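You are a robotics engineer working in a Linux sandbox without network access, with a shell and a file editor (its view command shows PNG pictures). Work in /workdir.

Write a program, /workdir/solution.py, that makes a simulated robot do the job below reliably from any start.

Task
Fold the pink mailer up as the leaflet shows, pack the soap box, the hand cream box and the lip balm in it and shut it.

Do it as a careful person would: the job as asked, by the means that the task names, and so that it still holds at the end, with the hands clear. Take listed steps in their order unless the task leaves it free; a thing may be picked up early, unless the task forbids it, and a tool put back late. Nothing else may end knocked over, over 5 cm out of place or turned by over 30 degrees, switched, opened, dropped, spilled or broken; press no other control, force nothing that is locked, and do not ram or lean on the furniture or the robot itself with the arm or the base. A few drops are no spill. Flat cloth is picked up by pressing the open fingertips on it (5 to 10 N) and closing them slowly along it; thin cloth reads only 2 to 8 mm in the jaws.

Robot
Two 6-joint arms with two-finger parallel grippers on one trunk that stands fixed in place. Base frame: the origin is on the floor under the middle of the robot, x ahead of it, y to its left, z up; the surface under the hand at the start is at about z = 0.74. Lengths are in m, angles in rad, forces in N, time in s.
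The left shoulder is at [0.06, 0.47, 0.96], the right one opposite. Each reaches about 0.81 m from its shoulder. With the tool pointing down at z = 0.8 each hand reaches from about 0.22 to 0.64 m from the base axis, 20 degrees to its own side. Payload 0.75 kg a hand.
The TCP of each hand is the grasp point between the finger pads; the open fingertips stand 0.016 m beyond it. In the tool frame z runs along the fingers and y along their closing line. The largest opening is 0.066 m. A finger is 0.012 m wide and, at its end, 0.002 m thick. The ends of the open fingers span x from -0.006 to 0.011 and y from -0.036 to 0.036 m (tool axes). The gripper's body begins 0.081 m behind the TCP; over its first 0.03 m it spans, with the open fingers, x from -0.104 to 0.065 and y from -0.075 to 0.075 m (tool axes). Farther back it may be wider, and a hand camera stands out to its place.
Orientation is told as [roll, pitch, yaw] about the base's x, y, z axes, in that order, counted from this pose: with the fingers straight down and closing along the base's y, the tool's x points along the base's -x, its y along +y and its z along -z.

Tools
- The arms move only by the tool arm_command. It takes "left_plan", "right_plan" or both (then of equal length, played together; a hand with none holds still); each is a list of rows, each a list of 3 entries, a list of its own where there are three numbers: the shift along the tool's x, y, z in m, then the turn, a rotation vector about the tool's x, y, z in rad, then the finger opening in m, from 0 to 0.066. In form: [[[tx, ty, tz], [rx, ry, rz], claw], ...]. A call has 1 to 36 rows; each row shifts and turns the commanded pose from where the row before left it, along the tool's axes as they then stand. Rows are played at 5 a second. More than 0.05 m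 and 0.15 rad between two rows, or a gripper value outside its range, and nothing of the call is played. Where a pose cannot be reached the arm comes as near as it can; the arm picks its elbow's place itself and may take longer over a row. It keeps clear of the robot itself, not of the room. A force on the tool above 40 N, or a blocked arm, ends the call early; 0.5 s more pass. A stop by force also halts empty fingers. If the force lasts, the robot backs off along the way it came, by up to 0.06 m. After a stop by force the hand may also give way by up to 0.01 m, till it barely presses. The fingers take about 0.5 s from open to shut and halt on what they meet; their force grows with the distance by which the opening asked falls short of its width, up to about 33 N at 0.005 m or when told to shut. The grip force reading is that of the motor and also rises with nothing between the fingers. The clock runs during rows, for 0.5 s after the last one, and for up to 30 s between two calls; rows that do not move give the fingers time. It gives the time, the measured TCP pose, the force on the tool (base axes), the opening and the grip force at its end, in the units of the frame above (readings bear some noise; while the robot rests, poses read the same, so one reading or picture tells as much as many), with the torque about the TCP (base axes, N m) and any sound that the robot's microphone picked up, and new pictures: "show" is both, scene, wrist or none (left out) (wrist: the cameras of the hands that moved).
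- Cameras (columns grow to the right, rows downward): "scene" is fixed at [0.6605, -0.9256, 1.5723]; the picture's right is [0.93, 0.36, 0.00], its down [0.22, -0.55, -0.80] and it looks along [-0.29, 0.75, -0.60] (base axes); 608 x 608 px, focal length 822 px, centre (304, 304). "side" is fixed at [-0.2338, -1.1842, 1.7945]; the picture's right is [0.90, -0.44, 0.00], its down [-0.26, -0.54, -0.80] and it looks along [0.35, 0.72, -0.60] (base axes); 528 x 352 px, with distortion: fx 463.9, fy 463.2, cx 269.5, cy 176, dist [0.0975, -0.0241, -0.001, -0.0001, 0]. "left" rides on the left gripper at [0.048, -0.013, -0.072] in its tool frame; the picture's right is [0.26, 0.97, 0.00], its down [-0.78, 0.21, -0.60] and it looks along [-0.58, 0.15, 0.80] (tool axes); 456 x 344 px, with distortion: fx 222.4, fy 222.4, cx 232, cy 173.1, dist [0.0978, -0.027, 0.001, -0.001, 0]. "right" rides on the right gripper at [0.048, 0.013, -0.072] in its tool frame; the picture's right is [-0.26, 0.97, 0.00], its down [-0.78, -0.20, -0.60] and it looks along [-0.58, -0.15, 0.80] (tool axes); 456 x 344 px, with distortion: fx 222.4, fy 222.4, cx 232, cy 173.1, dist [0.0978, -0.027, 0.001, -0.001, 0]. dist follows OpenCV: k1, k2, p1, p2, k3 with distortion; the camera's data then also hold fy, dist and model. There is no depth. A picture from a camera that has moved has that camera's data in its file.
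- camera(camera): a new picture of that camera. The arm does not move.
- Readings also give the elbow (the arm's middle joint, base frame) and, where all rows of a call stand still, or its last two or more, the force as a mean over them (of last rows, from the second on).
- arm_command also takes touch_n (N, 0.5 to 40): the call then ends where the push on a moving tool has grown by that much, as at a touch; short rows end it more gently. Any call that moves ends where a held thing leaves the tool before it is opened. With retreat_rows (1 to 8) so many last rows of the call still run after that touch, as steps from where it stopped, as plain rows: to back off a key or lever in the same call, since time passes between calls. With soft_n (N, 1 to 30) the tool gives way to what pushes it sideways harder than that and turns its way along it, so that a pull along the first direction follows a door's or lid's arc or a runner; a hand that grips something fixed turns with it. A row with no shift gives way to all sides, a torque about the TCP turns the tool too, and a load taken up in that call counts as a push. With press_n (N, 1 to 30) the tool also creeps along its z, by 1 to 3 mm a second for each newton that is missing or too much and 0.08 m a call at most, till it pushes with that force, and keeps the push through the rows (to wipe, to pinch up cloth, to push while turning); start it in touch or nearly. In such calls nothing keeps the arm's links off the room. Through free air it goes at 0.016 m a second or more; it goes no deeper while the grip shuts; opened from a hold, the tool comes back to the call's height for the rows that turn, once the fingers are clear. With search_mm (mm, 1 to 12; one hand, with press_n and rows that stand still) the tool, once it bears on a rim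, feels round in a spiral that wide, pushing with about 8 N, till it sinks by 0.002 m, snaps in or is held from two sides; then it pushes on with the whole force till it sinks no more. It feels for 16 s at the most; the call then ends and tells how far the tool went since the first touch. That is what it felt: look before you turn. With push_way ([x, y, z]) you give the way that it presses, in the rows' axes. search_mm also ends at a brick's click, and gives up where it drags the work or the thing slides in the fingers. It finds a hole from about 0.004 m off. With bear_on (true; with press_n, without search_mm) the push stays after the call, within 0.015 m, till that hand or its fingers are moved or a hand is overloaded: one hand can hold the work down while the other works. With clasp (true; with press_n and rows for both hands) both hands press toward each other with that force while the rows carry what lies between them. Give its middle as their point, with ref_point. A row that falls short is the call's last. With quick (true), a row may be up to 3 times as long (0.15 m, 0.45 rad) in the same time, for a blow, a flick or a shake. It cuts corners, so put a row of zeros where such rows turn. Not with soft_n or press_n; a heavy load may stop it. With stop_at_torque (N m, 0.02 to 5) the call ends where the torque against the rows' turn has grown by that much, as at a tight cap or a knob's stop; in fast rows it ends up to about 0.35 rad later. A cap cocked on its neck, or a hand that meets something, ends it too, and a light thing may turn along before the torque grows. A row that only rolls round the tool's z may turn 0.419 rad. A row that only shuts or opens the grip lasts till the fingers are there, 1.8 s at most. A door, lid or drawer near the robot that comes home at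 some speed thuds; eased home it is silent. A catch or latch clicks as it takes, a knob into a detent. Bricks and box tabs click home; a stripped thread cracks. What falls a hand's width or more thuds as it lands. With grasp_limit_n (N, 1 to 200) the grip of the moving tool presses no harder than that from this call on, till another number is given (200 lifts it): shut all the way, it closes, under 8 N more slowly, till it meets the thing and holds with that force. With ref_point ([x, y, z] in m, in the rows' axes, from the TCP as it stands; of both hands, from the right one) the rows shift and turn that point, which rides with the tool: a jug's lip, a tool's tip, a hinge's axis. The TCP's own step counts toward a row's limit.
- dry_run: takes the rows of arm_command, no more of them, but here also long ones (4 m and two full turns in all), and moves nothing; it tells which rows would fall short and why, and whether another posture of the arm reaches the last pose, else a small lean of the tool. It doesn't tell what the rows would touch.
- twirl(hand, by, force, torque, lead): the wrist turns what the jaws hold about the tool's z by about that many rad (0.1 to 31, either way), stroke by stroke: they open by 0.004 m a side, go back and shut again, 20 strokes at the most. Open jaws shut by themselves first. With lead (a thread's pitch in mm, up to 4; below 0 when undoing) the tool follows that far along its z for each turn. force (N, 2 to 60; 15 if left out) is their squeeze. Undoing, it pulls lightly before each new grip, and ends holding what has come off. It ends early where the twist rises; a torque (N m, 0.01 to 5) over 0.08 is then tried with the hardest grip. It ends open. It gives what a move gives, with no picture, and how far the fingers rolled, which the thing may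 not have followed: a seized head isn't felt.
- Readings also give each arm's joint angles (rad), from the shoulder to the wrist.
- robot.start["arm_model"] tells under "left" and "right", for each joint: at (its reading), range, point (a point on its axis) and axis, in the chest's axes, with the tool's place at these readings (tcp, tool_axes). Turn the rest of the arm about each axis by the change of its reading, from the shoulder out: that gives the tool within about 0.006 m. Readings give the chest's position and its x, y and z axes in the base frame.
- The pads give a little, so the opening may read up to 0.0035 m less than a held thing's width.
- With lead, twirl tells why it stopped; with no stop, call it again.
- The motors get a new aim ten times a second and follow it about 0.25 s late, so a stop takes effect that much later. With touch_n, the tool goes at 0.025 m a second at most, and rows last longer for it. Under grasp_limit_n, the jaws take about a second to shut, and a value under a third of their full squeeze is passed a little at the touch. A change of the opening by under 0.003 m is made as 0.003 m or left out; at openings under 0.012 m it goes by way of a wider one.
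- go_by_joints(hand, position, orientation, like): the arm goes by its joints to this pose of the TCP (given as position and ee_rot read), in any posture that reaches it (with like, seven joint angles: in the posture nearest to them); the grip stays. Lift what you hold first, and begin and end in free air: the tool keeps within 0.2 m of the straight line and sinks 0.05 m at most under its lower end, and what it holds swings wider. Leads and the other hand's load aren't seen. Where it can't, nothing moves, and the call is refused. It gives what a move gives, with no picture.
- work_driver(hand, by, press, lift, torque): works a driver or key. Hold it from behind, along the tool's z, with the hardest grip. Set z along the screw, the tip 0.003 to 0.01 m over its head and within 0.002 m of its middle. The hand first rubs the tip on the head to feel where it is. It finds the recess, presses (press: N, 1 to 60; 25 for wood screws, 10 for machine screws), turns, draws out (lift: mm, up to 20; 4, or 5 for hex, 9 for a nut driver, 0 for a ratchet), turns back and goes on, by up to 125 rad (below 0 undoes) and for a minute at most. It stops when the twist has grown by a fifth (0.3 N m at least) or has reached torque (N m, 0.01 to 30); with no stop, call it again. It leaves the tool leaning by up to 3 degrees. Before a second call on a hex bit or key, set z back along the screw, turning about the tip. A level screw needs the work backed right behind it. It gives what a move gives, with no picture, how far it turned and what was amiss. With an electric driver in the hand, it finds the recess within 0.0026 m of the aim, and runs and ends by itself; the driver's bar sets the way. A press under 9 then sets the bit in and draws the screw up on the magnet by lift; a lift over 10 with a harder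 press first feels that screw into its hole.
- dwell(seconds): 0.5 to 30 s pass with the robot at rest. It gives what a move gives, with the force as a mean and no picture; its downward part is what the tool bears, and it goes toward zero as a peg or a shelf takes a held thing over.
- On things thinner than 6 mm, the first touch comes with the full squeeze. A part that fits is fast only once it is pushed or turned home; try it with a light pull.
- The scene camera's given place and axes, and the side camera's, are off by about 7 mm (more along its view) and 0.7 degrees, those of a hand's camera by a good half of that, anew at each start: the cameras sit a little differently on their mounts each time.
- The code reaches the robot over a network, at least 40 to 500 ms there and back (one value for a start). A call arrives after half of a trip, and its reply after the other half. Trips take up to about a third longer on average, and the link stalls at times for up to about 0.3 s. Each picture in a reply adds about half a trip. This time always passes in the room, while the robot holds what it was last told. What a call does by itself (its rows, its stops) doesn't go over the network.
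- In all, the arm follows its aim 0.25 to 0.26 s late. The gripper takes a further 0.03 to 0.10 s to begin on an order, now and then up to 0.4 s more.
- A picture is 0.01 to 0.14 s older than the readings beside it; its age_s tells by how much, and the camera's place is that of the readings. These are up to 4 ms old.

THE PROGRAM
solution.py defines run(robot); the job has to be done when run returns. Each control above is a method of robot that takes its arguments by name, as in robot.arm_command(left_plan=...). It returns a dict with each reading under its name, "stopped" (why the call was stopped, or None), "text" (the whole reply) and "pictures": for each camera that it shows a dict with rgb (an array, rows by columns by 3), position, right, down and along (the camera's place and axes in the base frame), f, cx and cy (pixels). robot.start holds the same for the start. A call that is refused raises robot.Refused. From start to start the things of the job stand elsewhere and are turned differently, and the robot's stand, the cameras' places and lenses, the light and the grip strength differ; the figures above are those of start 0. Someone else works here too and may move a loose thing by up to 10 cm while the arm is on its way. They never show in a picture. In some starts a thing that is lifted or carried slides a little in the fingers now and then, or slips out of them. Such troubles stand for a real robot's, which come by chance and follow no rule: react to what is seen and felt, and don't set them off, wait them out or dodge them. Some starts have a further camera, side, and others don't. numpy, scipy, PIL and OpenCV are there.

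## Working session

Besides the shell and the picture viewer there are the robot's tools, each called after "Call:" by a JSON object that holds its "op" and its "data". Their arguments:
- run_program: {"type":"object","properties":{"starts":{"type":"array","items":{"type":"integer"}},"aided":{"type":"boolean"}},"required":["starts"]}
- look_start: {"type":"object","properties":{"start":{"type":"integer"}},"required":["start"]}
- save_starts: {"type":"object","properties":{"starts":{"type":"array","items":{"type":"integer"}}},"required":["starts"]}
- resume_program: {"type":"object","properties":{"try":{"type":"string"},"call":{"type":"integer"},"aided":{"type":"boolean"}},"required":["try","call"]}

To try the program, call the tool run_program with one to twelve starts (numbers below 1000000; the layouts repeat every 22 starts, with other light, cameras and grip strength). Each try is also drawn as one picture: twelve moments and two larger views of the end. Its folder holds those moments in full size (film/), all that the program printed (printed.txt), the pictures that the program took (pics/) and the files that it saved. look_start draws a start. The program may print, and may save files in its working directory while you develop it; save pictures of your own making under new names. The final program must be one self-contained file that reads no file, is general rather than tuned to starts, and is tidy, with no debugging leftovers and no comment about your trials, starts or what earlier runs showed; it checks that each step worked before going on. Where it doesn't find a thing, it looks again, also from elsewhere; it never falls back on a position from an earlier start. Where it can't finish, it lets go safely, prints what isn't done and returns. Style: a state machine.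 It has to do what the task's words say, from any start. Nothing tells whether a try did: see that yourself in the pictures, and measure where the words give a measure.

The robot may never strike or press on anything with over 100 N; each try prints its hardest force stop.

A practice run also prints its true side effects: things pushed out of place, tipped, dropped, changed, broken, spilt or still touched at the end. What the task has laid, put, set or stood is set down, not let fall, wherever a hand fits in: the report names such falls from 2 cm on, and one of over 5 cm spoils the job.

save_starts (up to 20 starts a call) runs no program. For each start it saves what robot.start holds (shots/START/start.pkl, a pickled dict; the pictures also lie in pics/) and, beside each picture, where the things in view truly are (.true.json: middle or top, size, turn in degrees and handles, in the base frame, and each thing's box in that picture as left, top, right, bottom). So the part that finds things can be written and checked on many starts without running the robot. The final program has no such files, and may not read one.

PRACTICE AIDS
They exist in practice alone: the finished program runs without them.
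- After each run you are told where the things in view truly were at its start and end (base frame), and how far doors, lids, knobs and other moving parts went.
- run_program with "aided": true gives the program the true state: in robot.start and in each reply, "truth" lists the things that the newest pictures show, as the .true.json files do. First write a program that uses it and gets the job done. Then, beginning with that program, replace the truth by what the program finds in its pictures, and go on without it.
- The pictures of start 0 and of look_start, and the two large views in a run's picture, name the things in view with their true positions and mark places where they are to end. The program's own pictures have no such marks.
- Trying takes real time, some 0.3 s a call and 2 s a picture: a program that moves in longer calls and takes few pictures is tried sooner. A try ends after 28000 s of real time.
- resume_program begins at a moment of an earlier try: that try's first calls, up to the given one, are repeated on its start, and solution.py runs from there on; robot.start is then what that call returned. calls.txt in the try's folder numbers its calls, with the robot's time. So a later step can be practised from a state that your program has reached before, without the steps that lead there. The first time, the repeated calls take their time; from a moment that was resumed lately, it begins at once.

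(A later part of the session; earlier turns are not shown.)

```bash
cd /workdir && wc -l src/*.py && cat solution.py && cat harness.py && cat lg.sh && cat t9.py
```

```text
   43 src/a_head.py
  134 src/b_model.py
  270 src/c_vision.py
  288 src/d_arm.py
  112 src/e_eyes.py
  641 src/f_job.py
    1 src/z_dev.py
 1489 total
import sys; sys.path.insert(0,'/workdir')
from lib import *
from harness import *
def run(robot):
    j=load(robot,'066','lip')
    j.look_around(0.01,lid=(-15,5),left_wing=(0,20),right_wing=(-5,10))
    j.fold_wings(); save(j,'wings'); j.hold_wall(j.right); j.look_from(j.left,0.005,lid=(20,60)); j.crease_tuck(); save(j,'tuck'); j.push_tuck(); save(j,'tuckin'); j.press_lid()
    j.let_go(j.right,0.08); j.hands.wait(10); truth(j)
"""dev only: counts calls, logs, checkpoints, truth"""
import sys,os,pickle,copy,time,numpy as np,cv2,glob
np.set_printoptions(precision=1,suppress=True,linewidth=220)
def log(*a):
    with open('log.txt','a') as f: print(*a,file=f)
class Spy:
    def __init__(s,robot,n=0): s.r=robot; s.n=n; s.start=robot.start; s.Refused=robot.Refused; s.last=robot.start; s.truth={}; s.all={}
    def __getstate__(s): return {'n':s.n}
    def __getattr__(s,k):
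        if k.startswith('__') or k=='r': raise AttributeError(k)
        f=getattr(s.r,k)
        def g(**kw):
            r=f(**kw); s.n+=1; s.last=r
            if r.get('stopped'): log(f'  #{s.n} STOP',r['stopped'][:90],r.get('left_wrist_force'),r.get('right_wrist_force'))
            for l in r['text'].split('\n'):
                if any(w in l for w in ('short','sound','click','heard')): log(f'  #{s.n} !',l[:200])
            if r.get('pictures'): s.truth={t['name']:t for t in r.get('truth') or []}
            if k!='camera': s.all={}
            if r.get('pictures'): s.all.update(s.truth)
            return r
        return g
def save(job,tag):
    pickle.dump(job,open(f'ck_{tag}.pkl','wb')); log(f'== checkpoint {tag} call {job.robot.n} t={job.hands.reply["time_s"]}')
def load(robot,run,tag):
    job=pickle.load(open(glob.glob(f'/workdir/runs/{run}*/ck_{tag}.pkl')[0],'rb')); job.robot.__init__(robot,job.robot.n); return job
def short(n): return n.replace('pink mailer ','').replace('left ','L.').replace('right ','R.').replace(' wall','').replace('wall ','')
def truth(job,cams=('scene',)):
    T={}
    for c in cams: job.robot.camera(camera=c); T.update(job.robot.truth)
    m=T.get('pink mailer')
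    log(f'  #{job.robot.n} T:',m and (m['centre'],round(m['yaw']+90),m['tilt']),', '.join(f"{short(n)} {t['now']:.0f}" for n,t in T.items() if abs(t.get('now',0))>0.9))
    return T
def st(job,tag,*arms):
    for a in arms:
        w=a.where(a.aim.finger); log(f'#{job.robot.n} {tag}',a.hand[0],'tip',job.mailer.local(w.point),'lag',a.lag()@job.mailer.axes*1000,'F',a.force,'gap %.1f'%(a.gap*1000))

NAMES={'front':'front wall','back':'back wall','lid':'lid','tuck':'tuck flap'}
for h in('left','right'):
    for a,b in(('front ear','front ear'),('back ear','back ear'),('outer','outer wall'),('top','wall top'),('inner','inner wall'),('wing','lid wing')): NAMES[f'{h} {a}']=f'{h} {b}'
def seen(job,fit,views):
    import lib
    T=job.robot.all; m=job.mailer; t=T.get('pink mailer'); s=''
    if t: s='err %.0f %.0f %.0f|'%((m.x-t['centre'][0])*1000,(m.y-t['centre'][1])*1000,m.yaw-t['yaw']-90)
    for n,v in m.folds.items():
        t=T.get('pink mailer '+NAMES.get(n,'?'))
        if abs(v)>3 or t and abs(t['now'])>3: s+=f" {short(n)} {v:.0f}/"+(f"{t['now']:.0f}" if t else '?')
    log(f'  #{job.robot.n} SEEN %.3f %.3f %.0f share %.2f n %d'%(m.x,m.y,m.yaw,fit.share,fit.agree),s)
    ims=[]
    for v in views:
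        im=np.ascontiguousarray(v.rgb[:,:,::-1]); k=2 if v.arm else 1.5; im=cv2.resize(im,None,fx=k,fy=k)
        for plate,R,t in m.plates():
            o=plate.outline; d=(o[:,None]+(np.roll(o,-1,0)-o)[:,None]*np.linspace(0,1,6)[:,None]).reshape(-1,3)
            cv2.polylines(im,[np.round(((v.project(d@R.T+t)+.5)*k-.5)*8).astype(np.int32)],True,(0,255,0),1,cv2.LINE_AA,3)
        cv2.imwrite(f'seen_{job.robot.n:03d}_{v.name}.jpg',im)
    pickle.dump((views,m,dict(T)),open(f'views_{job.robot.n:03d}.pkl','wb'))
def wall(j,tag,arm):
    j.robot.camera(camera=arm.hand); t=dict(j.robot.truth); j.robot.camera(camera='scene'); t.update(j.robot.truth); h=arm.hand
    a=[t.get('pink mailer '+n,{}).get('now',np.nan) for n in(h+' outer wall',h+' wall top',h+' inner wall','front wall','back wall')]
    log(j.robot.n,tag,np.array(a),'roll %.1f'%(a[1]+a[2]),'gap %.1f'%(arm.gap*1e3),'grip',j.hands.reply[h+'_grasp_force'],'F',arm.force,'tip',j.mailer.local(arm.where(arm.aim.finger).point))
#!/bin/bash
# compact log of the last run
D=$(ls -dt runs/*/ | head -1); echo $D; grep -v "^   land" $D/log.txt | sed 's/ [LR]\.[a-z ]* [0-9-]*\/?//g; s/   */ /g' | cut -c1-${1:-150} | tail -${2:-60}
import dry
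from lib import *
F={'front':89,'back':90,'lid':-5,'left wing':8}|{f'{h} {w}':90 for h in SIDE for w in('front ear','back ear','outer','top','inner')}
j=dry.make(.41,0.0,0,F); dry.VERB=0
j.fold_wings(); j.hold_wall(j.right); j.crease_tuck(); j.push_tuck(); j.press_lid()
```

```bash
cd /workdir && cat src/a_head.py src/b_model.py src/d_arm.py
```

```text
import re
from functools import partial
from itertools import islice, product
from typing import NamedTuple

import cv2
import numpy as np
from scipy import ndimage
from scipy.optimize import least_squares
from scipy.spatial.transform import Rotation

TABLE = 0.74
SHOULDER = (0.06, 0.47)
SIDE = {'left': 1, 'right': -1}
DOWN = np.diag([-1.0, 1.0, -1.0])


def vec(*values):
    return np.array(values, float)


def unit(a):
    return np.asarray(a, float) / np.linalg.norm(a)


def turn(rotvec):
    return cv2.Rodrigues(np.asarray(rotvec, float))[0]


def rotvec_of(matrix):
    return Rotation.from_matrix(matrix).as_rotvec()


def rx(degrees):
    return turn(vec(np.radians(degrees), 0, 0))


def ry(degrees):
    return turn(vec(0, np.radians(degrees), 0))


def rz(degrees):
    return turn(vec(0, 0, np.radians(degrees)))
# ---------------------------------------------------------------- shapes
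# Mailer frame: origin on the table under the middle of the base, u toward the
# lid, v to the left, w up. Outlines and places in this frame are in mm.

CARD = 3.0
HALF_DEPTH, HALF_WIDTH, HEIGHT = 56.5, 98.3, 63.0


class Plate:
    """A prism: its outline, points along the rims of both faces with the rims' directions, and points all over it (m)."""

    def __init__(self, outline, thickness):
        self.outline = np.array([(u, v, 0) for u, v in outline]) / 1000
        self.half = vec(0, 0, thickness / 2000)
        points, ways = [], []
        for a, b in zip(self.outline, np.roll(self.outline, -1, axis=0)):
            count = max(1, round(np.linalg.norm(b - a) / 0.004))
            points += [a + (b - a) * (i + 0.5) / count for i in range(count)]
            ways += [unit(b - a)] * count
        self.rim, self.ways = np.vstack([points + self.half, points - self.half]), np.vstack([ways, ways])
        contour = self.outline[:, :2].astype(np.float32)
        u, v = (np.arange(low + 0.003, high, 0.012) for low, high in zip(contour.min(0), contour.max(0)))
        self.face = np.array([(a, b, 0) for a in u for b in v if cv2.pointPolygonTest(contour, (a, b), False) > 0])


def mirrored(half):
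    return half + [(u, -v) for u, v in half[::-1]]


def make_panels():
    """name: (parent, point on the hinge, hinge axis, plate), all on the flat blank"""
    panels = {
        'base': (None, (0, 0), (1, 0), mirrored([(-56.5, 98.3), (56.5, 98.3)])),
        'front': ('base', (-56.5, 0), (0, 1), mirrored([(-109, 3), (-112, 8), (-119, 10), (-119, 95), (-56.5, 95)])),
        'back': ('base', (56.5, 0), (0, -1), mirrored([(56.5, 95), (119.4, 95)])),
        'lid': ('back', (119.4, 0), (0, -1), mirrored([(119.4, 87.5), (229.1, 87.5)])),
        'tuck': ('lid', (229.1, 0), (0, -1), mirrored([(229.1, 86), (266, 86), (273, 84.6), (279, 80.7),
                                                      (283, 75), (284.5, 68)])),
    }
    ear = [(60, 95), (60, 142), (63, 145), (103, 145), (116, 122), (118, 95)]
    sides = {
        'front ear': ('front', 95, [(-u, v) for u, v in ear]),
        'back ear': ('back', 95, ear),
        'outer': ('base', 98.3, [(-56.5, 98.3), (-56.5, 161.3), (56.5, 161.3), (56.5, 98.3)]),
        'top': ('{} outer', 161.3, [(-53, 161.3), (-53, 168.3), (53, 168.3), (53, 161.3)]),
        'inner': ('{} top', 168.3, [(-53, 168.3), (-50.5, 229), (-39, 229), (-38, 232), (-22, 232), (-21, 229),
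                                    (21, 229), (22, 232), (38, 232), (39, 229), (50.5, 229), (53, 168.3)]),
        'wing': ('lid', 87.5, [(121, 87.5), (123, 98), (131, 111), (145, 124), (170, 140), (199, 141), (220, 87.5)]),
    }
    for hand, s in SIDE.items():
        for name, (parent, v0, outline) in sides.items():
            panels[f'{hand} {name}'] = (parent.format(hand), (0, s * v0), (s, 0), [(u, s * v) for u, v in outline])
    return {name: (parent, vec(*point, 0) / 1000, vec(*axis, 0), Plate(outline, CARD))
            for name, (parent, point, axis, outline) in panels.items()}


PANELS = make_panels()


class Mailer:
    """Where the mailer lies (x, y in m, yaw in degrees) and how far each crease is folded (degrees)."""
    name = 'mailer'

    def __init__(self, x, y, yaw, folds=None):
        self.x, self.y, self.yaw = x, y, yaw
        self.folds = dict.fromkeys(PANELS, 0.0) | (folds or {})
        self.origin, self.axes = vec(x, y, TABLE), rz(yaw)

    def moved(self, x, y, yaw):
        return Mailer(self.x + x, self.y + y, self.yaw + yaw, self.folds)

    def folded(self, folds):
        return Mailer(self.x, self.y, self.yaw, self.folds | folds)

    def point(self, u, v, w):
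        return self.origin + self.axes @ vec(u, v, w) / 1000

    def local(self, point):
        return (point - self.origin) @ self.axes * 1000

    def frames(self):
        """For each panel (R, t), which carry its place on the flat blank into the base frame."""
        out = {'base': (self.axes, self.point(0, 0, CARD / 2))}
        for name, (parent, point, axis, _) in PANELS.items():
            if parent:
                R, t = out[parent]
                fold = turn(axis * np.radians(self.folds[name]))
                out[name] = R @ fold, t + R @ (point - fold @ point)
        return out

    def plates(self):
        return [(PANELS[name][3], R, t) for name, (R, t) in self.frames().items()]


def oblong(length, width):
    return mirrored([(-length / 2, width / 2), (length / 2, width / 2)])


SHAPES = {'soap box': Plate(oblong(68, 44), 17), 'hand cream box': Plate(oblong(95, 28), 17),
          'lip balm': Plate([(21 * np.cos(a), 21 * np.sin(a)) for a in np.radians(range(0, 360, 15))], 16)}


class Item(NamedTuple):
    """One of the things to pack; its first axis runs along its length."""
    name: str
    centre: np.ndarray
    axes: np.ndarray

    @classmethod
    def lying(cls, name, x, y, yaw, floor=0.0):
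        return cls(name, vec(x, y, TABLE + floor + SHAPES[name].half[2]), rz(yaw))

    @property
    def round(self):
        return len(SHAPES[self.name].outline) > 4

    @property
    def width(self):
        return np.ptp(SHAPES[self.name].outline[:, 1])

    @property
    def yaw(self):
        return np.degrees(np.arctan2(self.axes[1, 0], self.axes[0, 0]))

    def plates(self):
        return [(SHAPES[self.name], self.axes, self.centre)]


def rim_points(thing):
    return np.vstack([plate.rim @ R.T + t for plate, R, t in thing.plates()])


def face_points(thing):
    return np.vstack([plate.face @ R.T + t for plate, R, t in thing.plates()])
# ---------------------------------------------------------------- the arms

OPEN = 0.066
JOINTS = [0, 1, 3, 4, 5, 6]
STIFFNESS = vec(90, 230, 250, 45, 85, 15)
# Boxes in the tool's frame (mm): rail, camera, bracket and wrist; then a finger's sections (x range, thickness, z range).
BODY = [(-32, 25, 0, 75, -95, -66), (25, 65, 0, 35, -110, -60), (-104, -32, 0, 22, -130, -92), (-35, 35, 0, 35, -230, -95)]
FINGER = [(-7, 12, 7, 2, 16), (-14, 15, 12, -12, 2), (-21, 19, 18, -27, -12), (-28, 22, 24, -66, -27)]


def tool_axes(toward_wrist, closing):
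    """The tool's axes, from the direction of the wrist as seen from the fingertips and the rough closing line."""
    z = -unit(toward_wrist)
    x = unit(np.cross(closing, z))
    return np.column_stack([x, np.cross(z, x), z])


class Aim(NamedTuple):
    """A true pose of a hand, told by a fingertip: that on the tool's +y or -y side, or (0) the point between them.

    push is the force (N, base axes) that the fingertip is to exert there.
    """
    point: np.ndarray
    axes: np.ndarray
    gap: float
    finger: int = 0
    push: np.ndarray = vec(0, 0, 0)

    @property
    def tcp(self):
        return self.point - self.axes @ vec(0.004, self.finger * self.gap / 2, 0.016)

    def told_by(self, finger):
        return self._replace(point=self.point + self.axes[:, 1] * (finger - self.finger) * self.gap / 2, finger=finger)

    def shifted(self, shift):
        return self._replace(point=self.point + shift)

    def toward(self, other, share):
        start = self.told_by(other.finger)
        return Aim(start.point + (other.point - start.point) * share,
                   turn(rotvec_of(other.axes @ start.axes.T) * share) @ start.axes,
                   start.gap + (other.gap - start.gap) * share, other.finger,
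                   start.push + (other.push - start.push) * share)

    def clearance(self, points):
        """How far (m) the gripper with its cameras and the wrist stand from the nearest of the points."""
        fingers = [(x0, x1, self.gap * 500, self.gap * 500 + thick, z0, z1) for x0, x1, thick, z0, z1 in FINGER]
        boxes = np.array(BODY + fingers).reshape(-1, 3, 2) / 1000
        near = (points[np.linalg.norm(points - self.tcp, axis=1) < 0.28] - self.tcp) @ self.axes
        near[:, 1] = np.abs(near[:, 1])
        beyond = np.maximum(boxes[:, None, :, 0] - near, near - boxes[:, None, :, 1])
        return np.linalg.norm(np.maximum(beyond, 0), axis=2).min(initial=0.1)


class Arm:
    """One arm: its kinematics, the errors of its readings, and the lead that makes up for its joints' friction."""

    def __init__(self, hand, start):
        self.hand, self.side = hand, SIDE[hand]
        model = start['arm_model'][hand]
        chest, frame = np.array(start['chest position']), np.array(start['chest axes'])
        self.rest = np.array(model['at'])[JOINTS]
        self.limits = np.array(model['range'])[JOINTS].T
        self.pivots = chest + np.array(model['point'])[JOINTS] @ frame
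        self.hinges = np.array([unit(axis) for axis in np.array(model['axis'])[JOINTS] @ frame])
        self.rest_tcp = chest + np.array(model['tcp']) @ frame
        self.rest_axes = Rotation.from_matrix((np.array(model['tool_axes']) @ frame).T).as_matrix()
        self.offsets, self.calibrated, self.mount = np.zeros(6), np.zeros(6), np.zeros(6)
        self.band, self.sag = np.radians([0.3, 0.6, 0.5, 0.35, 0.3, 0.4]), np.zeros(6)
        self.note(start)
        self.halt(self.gap)

    def note(self, reply):
        self.joints = np.array(reply[f'{self.hand}_joint angles'])[JOINTS]
        self.gap = float(np.clip(reply[f'{self.hand}_finger_gap'], 0, OPEN))
        self.force = np.array(reply[f'{self.hand}_wrist_force'])

    def halt(self, gap):
        """Takes the pose that is read for the one that was commanded."""
        self.sent, self.wanted = self.joints.copy(), self.joints.copy()
        self.drift, self.trim, self.load = np.zeros(6), np.zeros(6), np.zeros(6)
        self.aim = self.where()._replace(gap=gap)

    def set_offsets(self, offsets):
        """Takes new errors for the joints' readings; the hand stays where it is."""
        self.offsets = offsets
        self.aim = self.pose_at(self.wanted, self.aim.gap).told_by(self.aim.finger)._replace(push=self.aim.push)

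    def forward(self, joints):
        """The TCP's place and axes, and their Jacobian."""
        R, t, hinges, pivots = np.eye(3), np.zeros(3), [], []
        for hinge, pivot, angle in zip(self.hinges, self.pivots, joints - self.rest):
            hinges.append(R @ hinge)
            pivots.append(R @ pivot + t)
            step = turn(hinges[-1] * angle)
            R, t = step @ R, step @ (t - pivots[-1]) + pivots[-1]
        tcp = R @ self.rest_tcp + t
        return tcp, R @ self.rest_axes, np.hstack([np.cross(hinges, tcp - np.array(pivots)), hinges]).T

    def inverse(self, aim, joints):
        """The readings, near the given ones, at which the hand truly stands at the aim, or as near as it comes."""
        low, high = self.limits + vec(0.05, -0.05)[:, None]
        low[2] = 0.3
        for _ in range(12):
            tcp, axes, jacobian = self.forward(joints + self.offsets)
            scale = vec(1, 1, 1, 0.1, 0.1, 0.1)
            miss, jacobian = np.r_[aim.tcp - tcp, rotvec_of(aim.axes @ axes.T)] * scale, jacobian * scale[:, None]
            if np.linalg.norm(miss) < 1e-4:
                break
            step = np.linalg.solve(jacobian.T @ jacobian + 2e-5 * np.eye(6), jacobian.T @ miss)
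            if joints[2] + step[2] < low[2]:
                jacobian[:, 2] = 0
                step = np.linalg.solve(jacobian.T @ jacobian + 2e-4 * np.eye(6), jacobian.T @ miss)
            joints = np.clip(joints + step, low, high)
        return joints

    def pose_at(self, joints, gap):
        tcp, axes, _ = self.forward(joints + self.offsets)
        return Aim(tcp + axes @ vec(0.004, 0, 0.016), axes, gap)

    def miss(self, aim, joints):
        """How far (m) the hand stands from the aim at these readings; a turn counts as its arc at 0.1 m."""
        pose = self.pose_at(joints, aim.gap)
        return np.linalg.norm(pose.tcp - aim.tcp) + 0.1 * np.linalg.norm(rotvec_of(pose.axes @ aim.axes.T))

    def posture(self, aim):
        """The readings that reach the aim with the wrist bent the usual way."""
        found = []
        for roll in 0, -2, 2:
            joints = np.r_[self.rest[:5], roll]
            start = self.pose_at(joints, aim.gap)
            for share in np.linspace(0.2, 1, 5):
                joints = self.inverse(start.toward(aim, share), joints)
            if joints[4] < 0:
                joints[3:] = joints[3] - np.copysign(np.pi, joints[3]), -joints[4], joints[5] - np.copysign(np.pi, joints[5])
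                joints = self.inverse(aim, joints)
            found.append(joints)
            if self.miss(aim, joints) < 0.001:
                break
        return min(found, key=lambda joints: self.miss(aim, joints))

    def reaches(self, aim):
        """Whether the hand gets to the aim with play to spare in its joints."""
        joints = self.posture(aim)
        return self.miss(aim, joints) < 0.001 and joints[2] > 0.5 and joints[4] > 0.25 and abs(joints[5]) < 2.9

    def route(self, aims):
        """Fills in aims between the given ones where the hand has to turn far, so that its wrist can follow."""
        last, joints, out = self.aim, self.wanted, []
        for aim in aims:
            goal = self.posture(aim)
            count = int(np.abs(goal - joints)[3:].max() / 0.4) + 1
            for share in np.linspace(0, 1, count + 1)[1:-1]:
                out.append(last.told_by(0).toward(aim.told_by(0), share)._replace(
                    axes=self.forward(joints + (goal - joints) * share + self.offsets)[1]))
            out.append(aim)
            last, joints = aim, goal
        return out

    def where(self, finger=0):
        """Where the hand truly is."""
        return self.pose_at(self.joints, self.gap).told_by(finger)

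    def lag(self):
        """From the hand to its aim."""
        return self.aim.tcp - self.where().tcp

    def command(self, aim):
        """Carries the command on to the aim; gives the joint angles and the opening to ask for."""
        joints = self.inverse(aim, self.wanted)
        load = self.forward(joints)[2].T @ np.r_[aim.push, np.cross(aim.point - aim.tcp, aim.push)] / STIFFNESS
        self.drift = np.clip(self.drift + (joints + load - self.wanted - self.load) / np.radians(0.15), -1, 1)
        self.trim *= np.exp(-np.abs(joints - self.wanted) / 0.05)
        self.aim, self.wanted, self.load = aim, joints, load
        return joints + load + self.sag + self.band * self.drift + self.trim, float(np.clip(aim.gap, 0, OPEN))

    def row(self, joints):
        """The shift and the turn from the last command to these joint angles."""
        before, axes, _ = self.forward(self.sent)
        after, new_axes, _ = self.forward(joints)
        return (after - before) @ axes, rotvec_of(axes.T @ new_axes)

    def learn_friction(self):
        """After a move through free air: how far the joints trail."""
        miss = np.clip(self.wanted + self.trim - self.joints, -0.01, 0.01) * (np.abs(self.drift) > 0.99)
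        self.sag += 0.1 * miss
        self.band = np.clip(self.band + 0.15 * miss * self.drift, 0.002, 0.03)

    def correct(self):
        """Sets the next row to take up what is left between the hand and its aim."""
        miss = self.wanted - self.joints
        way = np.where(np.abs(miss) > np.radians(0.06), np.sign(miss), 0)
        self.trim += np.where(way * self.drift > 0.99, miss, 0)
        self.drift = np.where(way != 0, way, self.drift)


class Blocked(Exception):
    """A hand was stopped on its way."""


class Hands:
    """Moves the two arms along straight lines between aims."""

    def __init__(self, robot):
        self.robot = robot
        self.left, self.right = Arm('left', robot.start), Arm('right', robot.start)
        self.reply = robot.start
        self.clicks = 0

    def other(self, arm):
        return self.right if arm is self.left else self.left

    def note(self, reply):
        self.reply = reply
        self.clicks += reply['text'].count('click')
        self.left.note(reply)
        self.right.note(reply)

    @staticmethod
    def add_rows(rows, commands):
        """Adds the row, or as many as its length needs, that takes each arm to its command."""
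        steps = [arm.row(joints) for arm, (joints, _) in commands.items()]
        count = 1 + int(max(max(np.linalg.norm(shift) / 0.045, np.linalg.norm(turned) / 0.135) for shift, turned in steps))
        for arm, (joints, gap) in commands.items():
            for between in np.linspace(arm.sent, joints, count + 1)[1:]:
                shift, turned = arm.row(between)
                rows[arm].append([shift.tolist(), turned.tolist(), gap])
                arm.sent = between

    def play(self, paths, step=0.03, rest=0, holding=False, **options):
        """Takes each arm through its aims, side by side, by at most step (m) a row; rest rows stand still.

        Unless a hand is holding something, card that slips out from between its fingers does not end the move.
        """
        stages = [dict(zip(paths, aims)) for aims in zip(*paths.values())]
        rows, beginnings = {arm: [] for arm in paths}, []
        for stage in stages:
            beginnings.append(len(next(iter(rows.values()))))
            starts = {arm: arm.aim.told_by(aim.finger) for arm, aim in stage.items()}
            count = int(np.ceil(max(max(np.linalg.norm(aim.point - starts[arm].point) / step,
                                        np.linalg.norm(aim.tcp - starts[arm].tcp) / 0.033,
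                                        np.linalg.norm(aim.push - starts[arm].push) / 6,
                                        np.linalg.norm(rotvec_of(aim.axes.T @ starts[arm].axes)) / 0.1, 1)
                                    for arm, aim in stage.items()) - 1e-6))
            for i in range(1, count + 1):
                self.add_rows(rows, {arm: arm.command(starts[arm].toward(aim, i / count)) for arm, aim in stage.items()})
        for arm, plan in rows.items():
            plan += [[[0, 0, 0], [0, 0, 0], plan[-1][2]]] * rest
        length = len(next(iter(rows.values())))
        for first in range(0, length, 36):
            plans = {f'{arm.hand}_plan': plan[first:first + 36] for arm, plan in rows.items()}
            now = {name: value for name, value in options.items() if name != 'show' or first + 36 >= length}
            self.note(self.robot.arm_command(**plans, **now))
            trouble = self.reply['stopped'] or 'out of reach' in self.reply['text'] and 'a hand cannot get there'
            if trouble:
                idle = {arm: [arm.aim] * len(stages) for arm in (self.left, self.right) if arm not in paths}
                for arm in self.left, self.right:
                    arm.halt(arm.aim.gap if arm in idle else arm.gap if arm.gap > 0.004 else 0)
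                if holding or 'left the tool' not in trouble:
                    raise Blocked(trouble)
                row = re.search(r'row (\d+)', trouble)
                stage = np.searchsorted(beginnings, first + (int(row[1]) if row else 36)) - 1
                return self.play({arm: aims[stage:] for arm, aims in (paths | idle).items()}, step, rest, **options)

    def go(self, arm, *aims, **options):
        self.play({arm: aims}, **options)

    def travel(self, arm, *aims, **options):
        """A move that ends in free air."""
        self.go(arm, *arm.route(aims), **options)
        arm.learn_friction()

    def travel_both(self, aims):
        routes = {arm: arm.route([aim]) for arm, aim in aims.items()}
        length = max(map(len, routes.values()))
        self.play({arm: route + route[-1:] * (length - len(route)) for arm, route in routes.items()})

    def settle(self, arm, tolerance=0.0012):
        """Brings a hand in free air to within the tolerance of its aim."""
        for _ in range(4):
            if np.linalg.norm(arm.lag()) < tolerance:
                break
            arm.correct()
            self.go(arm, arm.aim)

    def wait(self, seconds):
        self.note(self.robot.dwell(seconds=seconds))
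```

```bash
cd /workdir && sed -n 1,330p src/f_job.py
```

```text
# ---------------------------------------------------------------- the job

# Where each item comes down in the box and where it is slid to (u, v); the cream pushes the soap aside to make room.
PLACES = {'soap box': [(4, -36)], 'hand cream box': [(1, 12), (3, -5)], 'lip balm': [(2, 44)]}


def leaning(pitch):
    """The tool's axes with its camera toward +x, its fingers closing along y and its wrist pitched back by so many degrees."""
    return tool_axes(ry(-pitch) @ (0, 0, 1), (0, -1, 0))


class Job:
    def __init__(self, robot):
        self.robot = robot
        self.hands = Hands(robot)
        self.eyes = Eyes(robot, self.hands)
        self.left, self.right = self.hands.left, self.hands.right
        self.mailer, self.items, self.clutter = None, {}, np.zeros((0, 3))

    def at(self, place, wrist, closing, gap=OPEN, finger=0, push=(0, 0, 0)):
        """An aim told in the mailer's frame (mm)."""
        return Aim(self.mailer.point(*place), self.mailer.axes @ tool_axes(wrist, closing), gap, finger,
                   self.mailer.axes @ push)

    def parked(self, arm):
        return Aim(vec(0.32, 0.3 * arm.side, 0.98), DOWN, OPEN)

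    def survey(self):
        self.mailer = search_blank([View(picture) for picture in self.robot.start['pictures'].values()])
        self.hands.play({arm: [self.parked(arm)] for arm in (self.left, self.right)})
        views = self.eyes.from_room()
        x, y = self.mailer.x, self.mailer.y
        for arm in (self.left, self.right):
            s = arm.side
            for (u, v, w), wrist, closing in (((30, 150, 170), (0.4, 0.1, 1), (0, 1, 0)),
                                              ((-20, 90, 130), (0.1, 0.6, 1), (0, 1, 0)),
                                              ((0, 90, 150), (-0.3, 0.1, 1), (s, 0, 0)),
                                              ((60, 170, 170), (0.1, 0.2, 1), (s, 0, 0))):
                axes = tool_axes(vec(1, s, 1) * wrist, closing)
                self.hands.travel(arm, Aim(vec(x, y, TABLE) + vec(u, s * v, w) / 1000, axes, OPEN))
                views.append(self.eyes.from_hand(arm))
            self.hands.travel(arm, self.parked(arm))
        self.mailer = self.eyes.calibrate(views, self.mailer)
        return views

    def on(self, panel, folds, place, wrist, closing, gap, finger=0, push=(0, 0, 0)):
        """An aim that rides on a panel: told on the flat blank, from the card's middle plane (mm)."""
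        R, t = self.mailer.folded(folds).frames()[panel]
        return Aim(R @ place / 1000 + t, R @ tool_axes(wrist, closing), gap, finger, R @ push)

    def bear(self, arm, push):
        """Aims at where the fingertip has got to, so that it exerts just the given force (mailer's axes)."""
        self.hands.go(arm, arm.aim._replace(point=arm.where(arm.aim.finger).point, push=self.mailer.axes @ push))

    def insist(self, arm, ways):
        """Leads the aim on, along those of the mailer's axes that are marked, until the hand has got to where it was sent."""
        goal = arm.aim.tcp
        for _ in range(4):
            miss = self.mailer.axes @ ((goal - arm.where().tcp) @ self.mailer.axes * ways)
            log('   insist', miss * 1000, arm.force)
            if np.linalg.norm(miss) < 0.003 or np.linalg.norm(arm.force) > 22:
                break
            self.hands.go(arm, arm.aim.shifted(miss * min(0.8, 0.008 / np.linalg.norm(miss))), step=0.004)

    def land(self, arm, aim, force):
        """Lowers a fingertip onto the surface at the aim and presses on it."""
        self.hands.travel(arm, aim.shifted(vec(0, 0, 0.008)), step=0.02)
        self.hands.settle(arm, 0.002)
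        for depth in np.arange(0.001, 0.014, 0.002):
            self.hands.go(arm, aim.shifted(vec(0, 0, -depth)), step=0.004)
            if arm.lag()[2] < -0.0032:
                break
        log('   land', depth * 1000, arm.lag() * 1000, arm.force)
        self.bear(arm, (0, 0, -force))

    def hold(self, arm, u, v, wrist, closing, force, brace=(0, 0)):
        aim = self.at((u, v, CARD), wrist, closing, 0)
        self.hands.travel(arm, arm.aim.shifted(vec(0, 0, 0.04)), aim.shifted(vec(0, 0, 0.05)))
        self.land(arm, aim, force)
        if any(brace):
            self.hands.go(arm, arm.aim._replace(push=self.mailer.axes @ vec(*brace, -force)))

    def let_go(self, arm, height=0.04):
        self.hands.go(arm, arm.aim._replace(push=vec(0, 0, 0)), arm.aim._replace(push=vec(0, 0, 0)).shifted(vec(0, 0, height)), step=0.015)

    def lift_edge(self, arm, edge, inward, width, closing, angle, lean=(0, 0, 0), force=11):
        """Lifts a flat flap by the friction of a fingertip on its edge, so that its crease keeps it off the table."""
        inward, up = vec(*inward, 0), vec(0, 0, 1)
        finger = -int(np.sign(np.dot(closing, inward)))
        wrist = up - 0.33 * inward + lean
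        start = self.at(vec(*edge, 0.5) - 8 * inward, wrist, closing, OPEN, finger)
        self.hands.travel(arm, start.shifted(vec(0, 0, 0.05)))
        self.land(arm, start, 6)
        st(self, 'landed', arm)
        height = self.mailer.local(arm.aim.point)[2]
        self.hands.go(arm, *[self.at(vec(*edge, height) + depth * inward, wrist, closing, OPEN, finger, push * inward - 6 * up)
                             for depth, push in ((0, 2), (2, force / 2 + 1), (2, force + 1))], step=0.003, rest=1)
        st(self, 'at edge', arm)
        hinge = self.mailer.local(arm.where(finger).point) + width * inward
        self.hands.go(arm, *[self.at(hinge + width * (up * np.sin(a) - inward * np.cos(a)) + 5 * up, wrist, closing, OPEN, finger,
                                     force * inward * np.cos(a / 1.3)) for a in np.radians(np.linspace(0, angle, 8))], step=0.005)
        st(self, 'lifted', arm)
        truth(self, (arm.hand,))
        away = arm.where(finger).shifted(self.mailer.axes @ (0.01 * up - 0.012 * inward))
        self.hands.go(arm, away, away.shifted(self.mailer.axes @ (-0.03 * inward)), step=0.015)

    def viewpoint(self, arm, target, toward_camera, distance):
        """The aim at which a hand's camera looks at the target, with the fingers hanging below it."""
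        along = -unit(toward_camera)
        down = unit(vec(0, 0, -1) + along * along[2])
        position, axes = self.eyes.in_tool[arm]
        tool = np.column_stack([np.cross(-down, along), -down, along]) @ axes.T
        tcp = target - along * distance - tool @ position
        return Aim(tcp + tool @ vec(0.004, 0, 0.016), tool, OPEN)

    def look(self, arms=(), slack=0.01, **folds):
        views = self.eyes.from_room() + [self.eyes.from_hand(arm) for arm in arms]
        self.mailer, fit = self.eyes.track(views, self.mailer, slack, {name.replace('_', ' '): spread for name, spread in folds.items()})
        seen(self, fit, views)
        return fit

    def on_wing(self, state, grip, gap, push=(0, 0, 0), off=0):
        (back, lid, wing), (place, slant, finger) = state, grip
        aim = self.on('left wing', {'back': back, 'lid': lid, 'left wing': wing}, (place, 98, -1.5 - off), (slant, 1, 0),
                      (0, 0, -finger), gap, finger)
        return aim._replace(push=self.mailer.axes @ push)

    def lift_wing(self):
        L, R = self.left, self.right
        self.hold(R, 150, -50, (-0.35, -0.45, 1), (1, -0.8, 0), 24)
        self.lift_edge(L, (184, 140.5), (0, -1), 53, (0, 1, 0), 50)
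        self.mailer = self.mailer.folded({'left wing': 24})
        self.let_go(R)
        self.look([L], 0.003, left_wing=(0, 50))

    def pinch_wing(self, grip, angle):
        L, folds, (place, slant, _) = self.left, self.mailer.folds, grip
        state = folds['back'], folds['lid'], angle
        under = self.on_wing(state, grip, OPEN, off=2)
        outside = under._replace(point=self.on('left wing', {'left wing': 0}, (place + 25 * slant, 152, 3), (0, 1, 0), (0, 0, 1), 0).point)
        if folds['back'] > 20:
            outside = outside.shifted(self.mailer.frames()['lid'][0] @ vec(0, 0, -0.012))
        self.hands.travel(L, outside.shifted(vec(0, 0.02, 0.05)), outside)
        self.hands.settle(L, 0.002)
        self.hands.go(L, under, step=0.01)
        self.hands.go(L, *[self.on_wing(state, grip, gap, off=4) for gap in (0.05, 0.035, 0.02, 0.014)])
        self.hands.settle(L, 0.002)
        st(self, 'ready', L)
        self.hands.go(L, self.on_wing(state, grip, 0), rest=3)
        st(self, 'pinched', L)
        self.grip = grip

    def bend_wing(self, *states, step=0.01):
        self.hands.go(self.left, *[self.on_wing(state[:3], self.grip, 0, (-state[3], 0, -state[4])) for state in states], step=step)
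        self.mailer = self.mailer.folded(dict(zip(('back', 'lid', 'left wing'), states[-1])))
        st(self, f'{states[-1]}', self.left)
        truth(self, ('scene', 'right'))

    def carry(self, x, y, yaw):
        start, aims = self.mailer, []
        state = [start.folds[name] for name in ('back', 'lid', 'left wing')]
        for share in np.linspace(0, 1, 6)[1:]:
            self.mailer = start.moved(*(vec(x - start.x, y - start.y, yaw - start.yaw) * share))
            aims.append(self.on_wing(state, self.grip, 0).shifted(vec(0, 0, 0.004)))
        self.hands.go(self.left, *aims, step=0.012)
        truth(self)

    def drop_wing(self):
        L = self.left
        self.hands.go(L, L.aim.told_by(0)._replace(gap=0.03), rest=2)
        self.hands.go(L, L.aim.shifted(-0.075 * L.aim.axes[:, 2]))

    def raise_back(self):
        L, R = self.left, self.right
        self.hold(R, -10, -125, (-0.1, -0.45, 1), (0, 1, 0), 24)
        self.pinch_wing((172, 0.2, 1), 58)
        self.bend_wing((15, 0, 50, 0, 0), (30, 3, 42, 0, 0), (45, 6, 30, 0, 1), (60, 8, 22, 0, 3), (75, 8, 10, 0, 4), (88, 8, 0, 0, 5))
        self.hands.wait(3)
        self.bend_wing((75, 5, 5, 0, 3), (60, 2, 10, 0, 0), (45, 0, 10, 0, 0))
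        self.let_go(R, 0.08)
        self.carry(0.395, 0, 0)
        self.drop_wing()
        self.look_around(0.02, back=(10, 70), lid=(-10, 10), left_wing=(0, 30))

    def fold_back(self):
        L, R = self.left, self.right
        self.hold(R, -35, 10, (-0.8, -0.15, 1), (-0.87, 0.5, 0), 24)
        self.pinch_wing((145, 0.7, -1), 25)
        self.bend_wing((60, -5, 20, 1, 0), (75, -12, 15, 2, 2), (90, -18, 10, 3, 4), (105, -22, 5, 3, 6), (118, -24, 0, 2, 9))
        held = R.aim._replace(push=vec(0, 0, 0))
        way_out = [held.shifted(self.mailer.axes @ shift) for shift in (vec(-0.015, -0.01, 0.025), vec(-0.05, -0.03, 0.05))]
        self.hands.go(R, held, *way_out)
        self.bend_wing((130, -24, 0, 1, 9), (145, -24, 0, 1, 9))
        self.hands.wait(15)
        self.bend_wing((130, -24, 0, 1, 9), (116, -24, 0, 2, 9))
        self.hands.go(R, way_out[0])
        self.land(R, held, 24)
        self.bend_wing((105, -22, 0, 2, 5), (92, -14, 5, 1, 1), (81, -4, 10, 0, 0))
        self.hands.go(R, held, *way_out)

    def look_from(self, arm, slack, **folds):
        self.hands.travel(arm, self.viewpoint(arm, self.mailer.point(20, 60 * arm.side, 30), self.mailer.axes @ (-0.3, arm.side, 1.1), 0.28))
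        return self.look([arm], slack, **folds)

    def look_around(self, slack, **folds):
        for arm in self.left, self.right:
            self.hands.travel(arm, self.viewpoint(arm, self.mailer.point(20, 0, 30), self.mailer.axes @ (-0.3, arm.side, 1.1), 0.33))
        return self.look([self.left, self.right], slack, **folds)

    def against(self, panel, folds, place, wrist, closing, gap, finger=0, force=0, off=0):
        """An aim with a fingertip on a panel's outer face (place on the flat blank, mm), which pushes square to it."""
        R, t = self.mailer.folded(folds).frames()[panel]
        return Aim(R @ vec(*place, -CARD / 2 - off) / 1000 + t, self.mailer.axes @ tool_axes(wrist, closing), gap, finger, R[:, 2] * force)

    def front_aim(self, angle, force):
        lean = np.interp(angle, (30, 60, 100, 142), (0.42, 0.33, 0.33, 0.55))
        edge = angle < 72
        aim = self.against('front', {'front': angle}, (-119 if edge else -106, 80), (-lean, -0.15, 1), (-1, 0, 0),
                           np.interp(angle, (20, 70), (OPEN, 0.032)), 1, force)
        return aim.shifted(aim.axes[:, 2] * 0.014 * edge)

    def rocked(self, aim, angle):
        pivot, rock = self.mailer.point(HALF_DEPTH, 0, 0), turn(self.mailer.axes[:, 1] * np.radians(angle))
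        return aim._replace(point=pivot + rock @ (aim.point - pivot), axes=rock @ aim.axes)

    def prop_front(self):
        L, R = self.left, self.right
        level = L.aim.shifted(vec(0, 0, 0.001))
        self.hands.go(L, self.rocked(level, 20), step=0.005)
        truth(self)
        prop = self.at((-111, 80, 1), (-0.42, -0.15, 1), (-1, 0, 0), OPEN, 1)
        outside = prop.shifted(self.mailer.axes @ vec(-0.016, 0, 0.006))
        self.hands.travel(R, outside.shifted(vec(0, 0, 0.07)), outside)
        self.hands.settle(R, 0.002)
        self.hands.go(R, prop.shifted(vec(0, 0, 0.003)), prop._replace(push=vec(0, 0, -5)), step=0.004)
        self.bear(R, (0, 0, -6))
        st(self, 'prop', R)
        self.hands.go(L, self.rocked(level, 9), step=0.004)
        truth(self)
        self.drop_wing()
        truth(self)

    def sweep_front(self, *steps):
        L, R = self.left, self.right
        aims = [self.front_aim(a, f) for a, f in steps]
        self.hands.play({R: aims, L: [L.aim._replace(push=vec(*-0.6 * aim.push[:2], -22)) for aim in aims]}, step=0.008)
        st(self, f'front {steps[-1]}', R)
        truth(self)

    def fold_front(self):
        L, R = self.left, self.right
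        self.hold(L, -5, 150, (-0.06, 0.54, 1), (0, 1, 0), 22)
        truth(self)
        self.sweep_front((14, 5), (30, 6), (45, 6))
        self.sweep_front((60, 6), (75, 6), (90, 7), (108, 8))
        self.sweep_front((120, 8), (132, 9), (142, 10))
        self.hands.wait(15)
        self.sweep_front((130, 7), (115, 4), (100, 2), (85, 0), (74, 0))
        self.mailer = self.mailer.folded({'front': 82})
        self.let_go(R, 0.06)
        self.let_go(L, 0.06)
        self.look_around(0.01, front=(0, 100), back=(70, 90), lid=(-20, 10), left_wing=(0, 30))

    def hold_base(self, arm, force=20):
        self.hold(arm, 3, 50 * arm.side, (-0.25, 0.07 * arm.side, 1), (0, -1, 0), force)

    def hold_front(self, arm, force=20):
        """Takes the front wall between the whole length of the fingers, with their tips pressed on the base."""
        def aim(gap, height):
            return self.on('front', {'front': 88.5}, (-HALF_DEPTH - height, 35 * arm.side, 0), (-1, 0.15 * arm.side, 0), (0, 0, arm.side), gap)

        self.hands.travel(arm, arm.aim.shifted(vec(0, 0, 0.04)), aim(0.04, 100))
        self.hands.travel(arm, aim(0.04, 50), aim(0.022, 25))
        self.land(arm, aim(0.014, 1.5), 2)
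        self.hands.go(arm, arm.aim._replace(gap=0), rest=3)
        self.bear(arm, (0, 0, -force))
        st(self, 'front held', arm)

    def leave_front(self, arm):
        free = arm.aim._replace(push=vec(0, 0, 0))
        self.hands.go(arm, free, free._replace(gap=0.025), rest=2)
        self.hands.go(arm, arm.aim.shifted(-0.1 * arm.aim.axes[:, 2]))

    def leave_base(self, arm):
        free = arm.aim._replace(push=vec(0, 0, 0))
        self.hands.go(arm, free, *[free.shifted(self.mailer.axes @ vec(u, v * arm.side, w) / 1000)
                                   for u, v, w in ((-6, 10, 30), (-12, 26, 62), (-18, 60, 90))], step=0.015)

    def fold_ear(self, arm, wall):
        s, name, back = arm.side, f'{arm.hand} {wall} ear', wall == 'back'
        start, standing = self.mailer.folds[name], self.mailer.folds[wall]

        def aim(angle, force=0, off=4):
            guide = np.interp(angle, (start, 100), (standing, 82)) if back else 88
            wrist = (-0.38 if back else np.interp(angle, (20, 110), (-0.35, 0.05)), 0.95 * s, 1)
            return self.against(name, {name: angle, wall: guide}, (76 if back else -72, (129 if back else 133) * s), wrist,
                                (-0.77 * s, -0.64, 0), 0, 0, force, off)

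        behind = aim(start, off=18 if back else 12)
        way_in = [(-60, 15, 80), (-40, 28, 15), (0, 28, 10)] if back else [(20, 0, 80), (-10, 0, 60)]
        self.hands.travel(arm, *[behind.shifted(self.mailer.axes @ vec(u, v * s, w) / 1000) for u, v, w in way_in], behind)
        self.hands.settle(arm, 0.002)
        st(self, 'behind', arm)
        for angles in np.linspace(start, 70, 7), np.linspace(82, 140, 6):
            self.hands.go(arm, *[aim(angle, np.interp(angle, (start, start + 20, 140), (0, 2.5, 4))) for angle in angles], step=0.007)
            st(self, 'folded', arm)
            truth(self, ('scene', arm.hand))
        self.hands.wait(12)
        self.hands.go(arm, *[aim(angle, force) for angle, force in ((120, 2), (100, 1), (80, 0), (62, 0))], step=0.007)
        self.mailer = self.mailer.folded({name: 82})
        self.hands.go(arm, arm.aim.shifted(self.mailer.axes @ vec(-0.01, 0.02 * s, 0.05)))
        truth(self, ('scene', arm.hand))

    def fold_ears(self, arm):
        holder = self.hands.other(arm)
        self.hold_front(holder)
        self.look_from(arm, 0.006, back=(60, 85))
        self.fold_ear(arm, 'back')
        self.fold_ear(arm, 'front')
        self.hands.travel(arm, arm.aim.shifted(vec(0, 0, 0.08)))
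        self.leave_front(holder)
        s = arm.hand
        self.look_around(0.01, front=(65, 95), back=(65, 90), **{f'{s}_front_ear': (0, 110), f'{s}_back_ear': (0, 110)})

    def lift_flap(self, arm):
        s, holder = arm.side, self.hands.other(arm)
        self.hold_base(holder, 22)
        self.look_from(arm, 0.006)
        for _ in range(3):
            self.lift_edge(arm, (0, 228.5 * s), (0, -s), 130, (0, 1, 0), 45)
```

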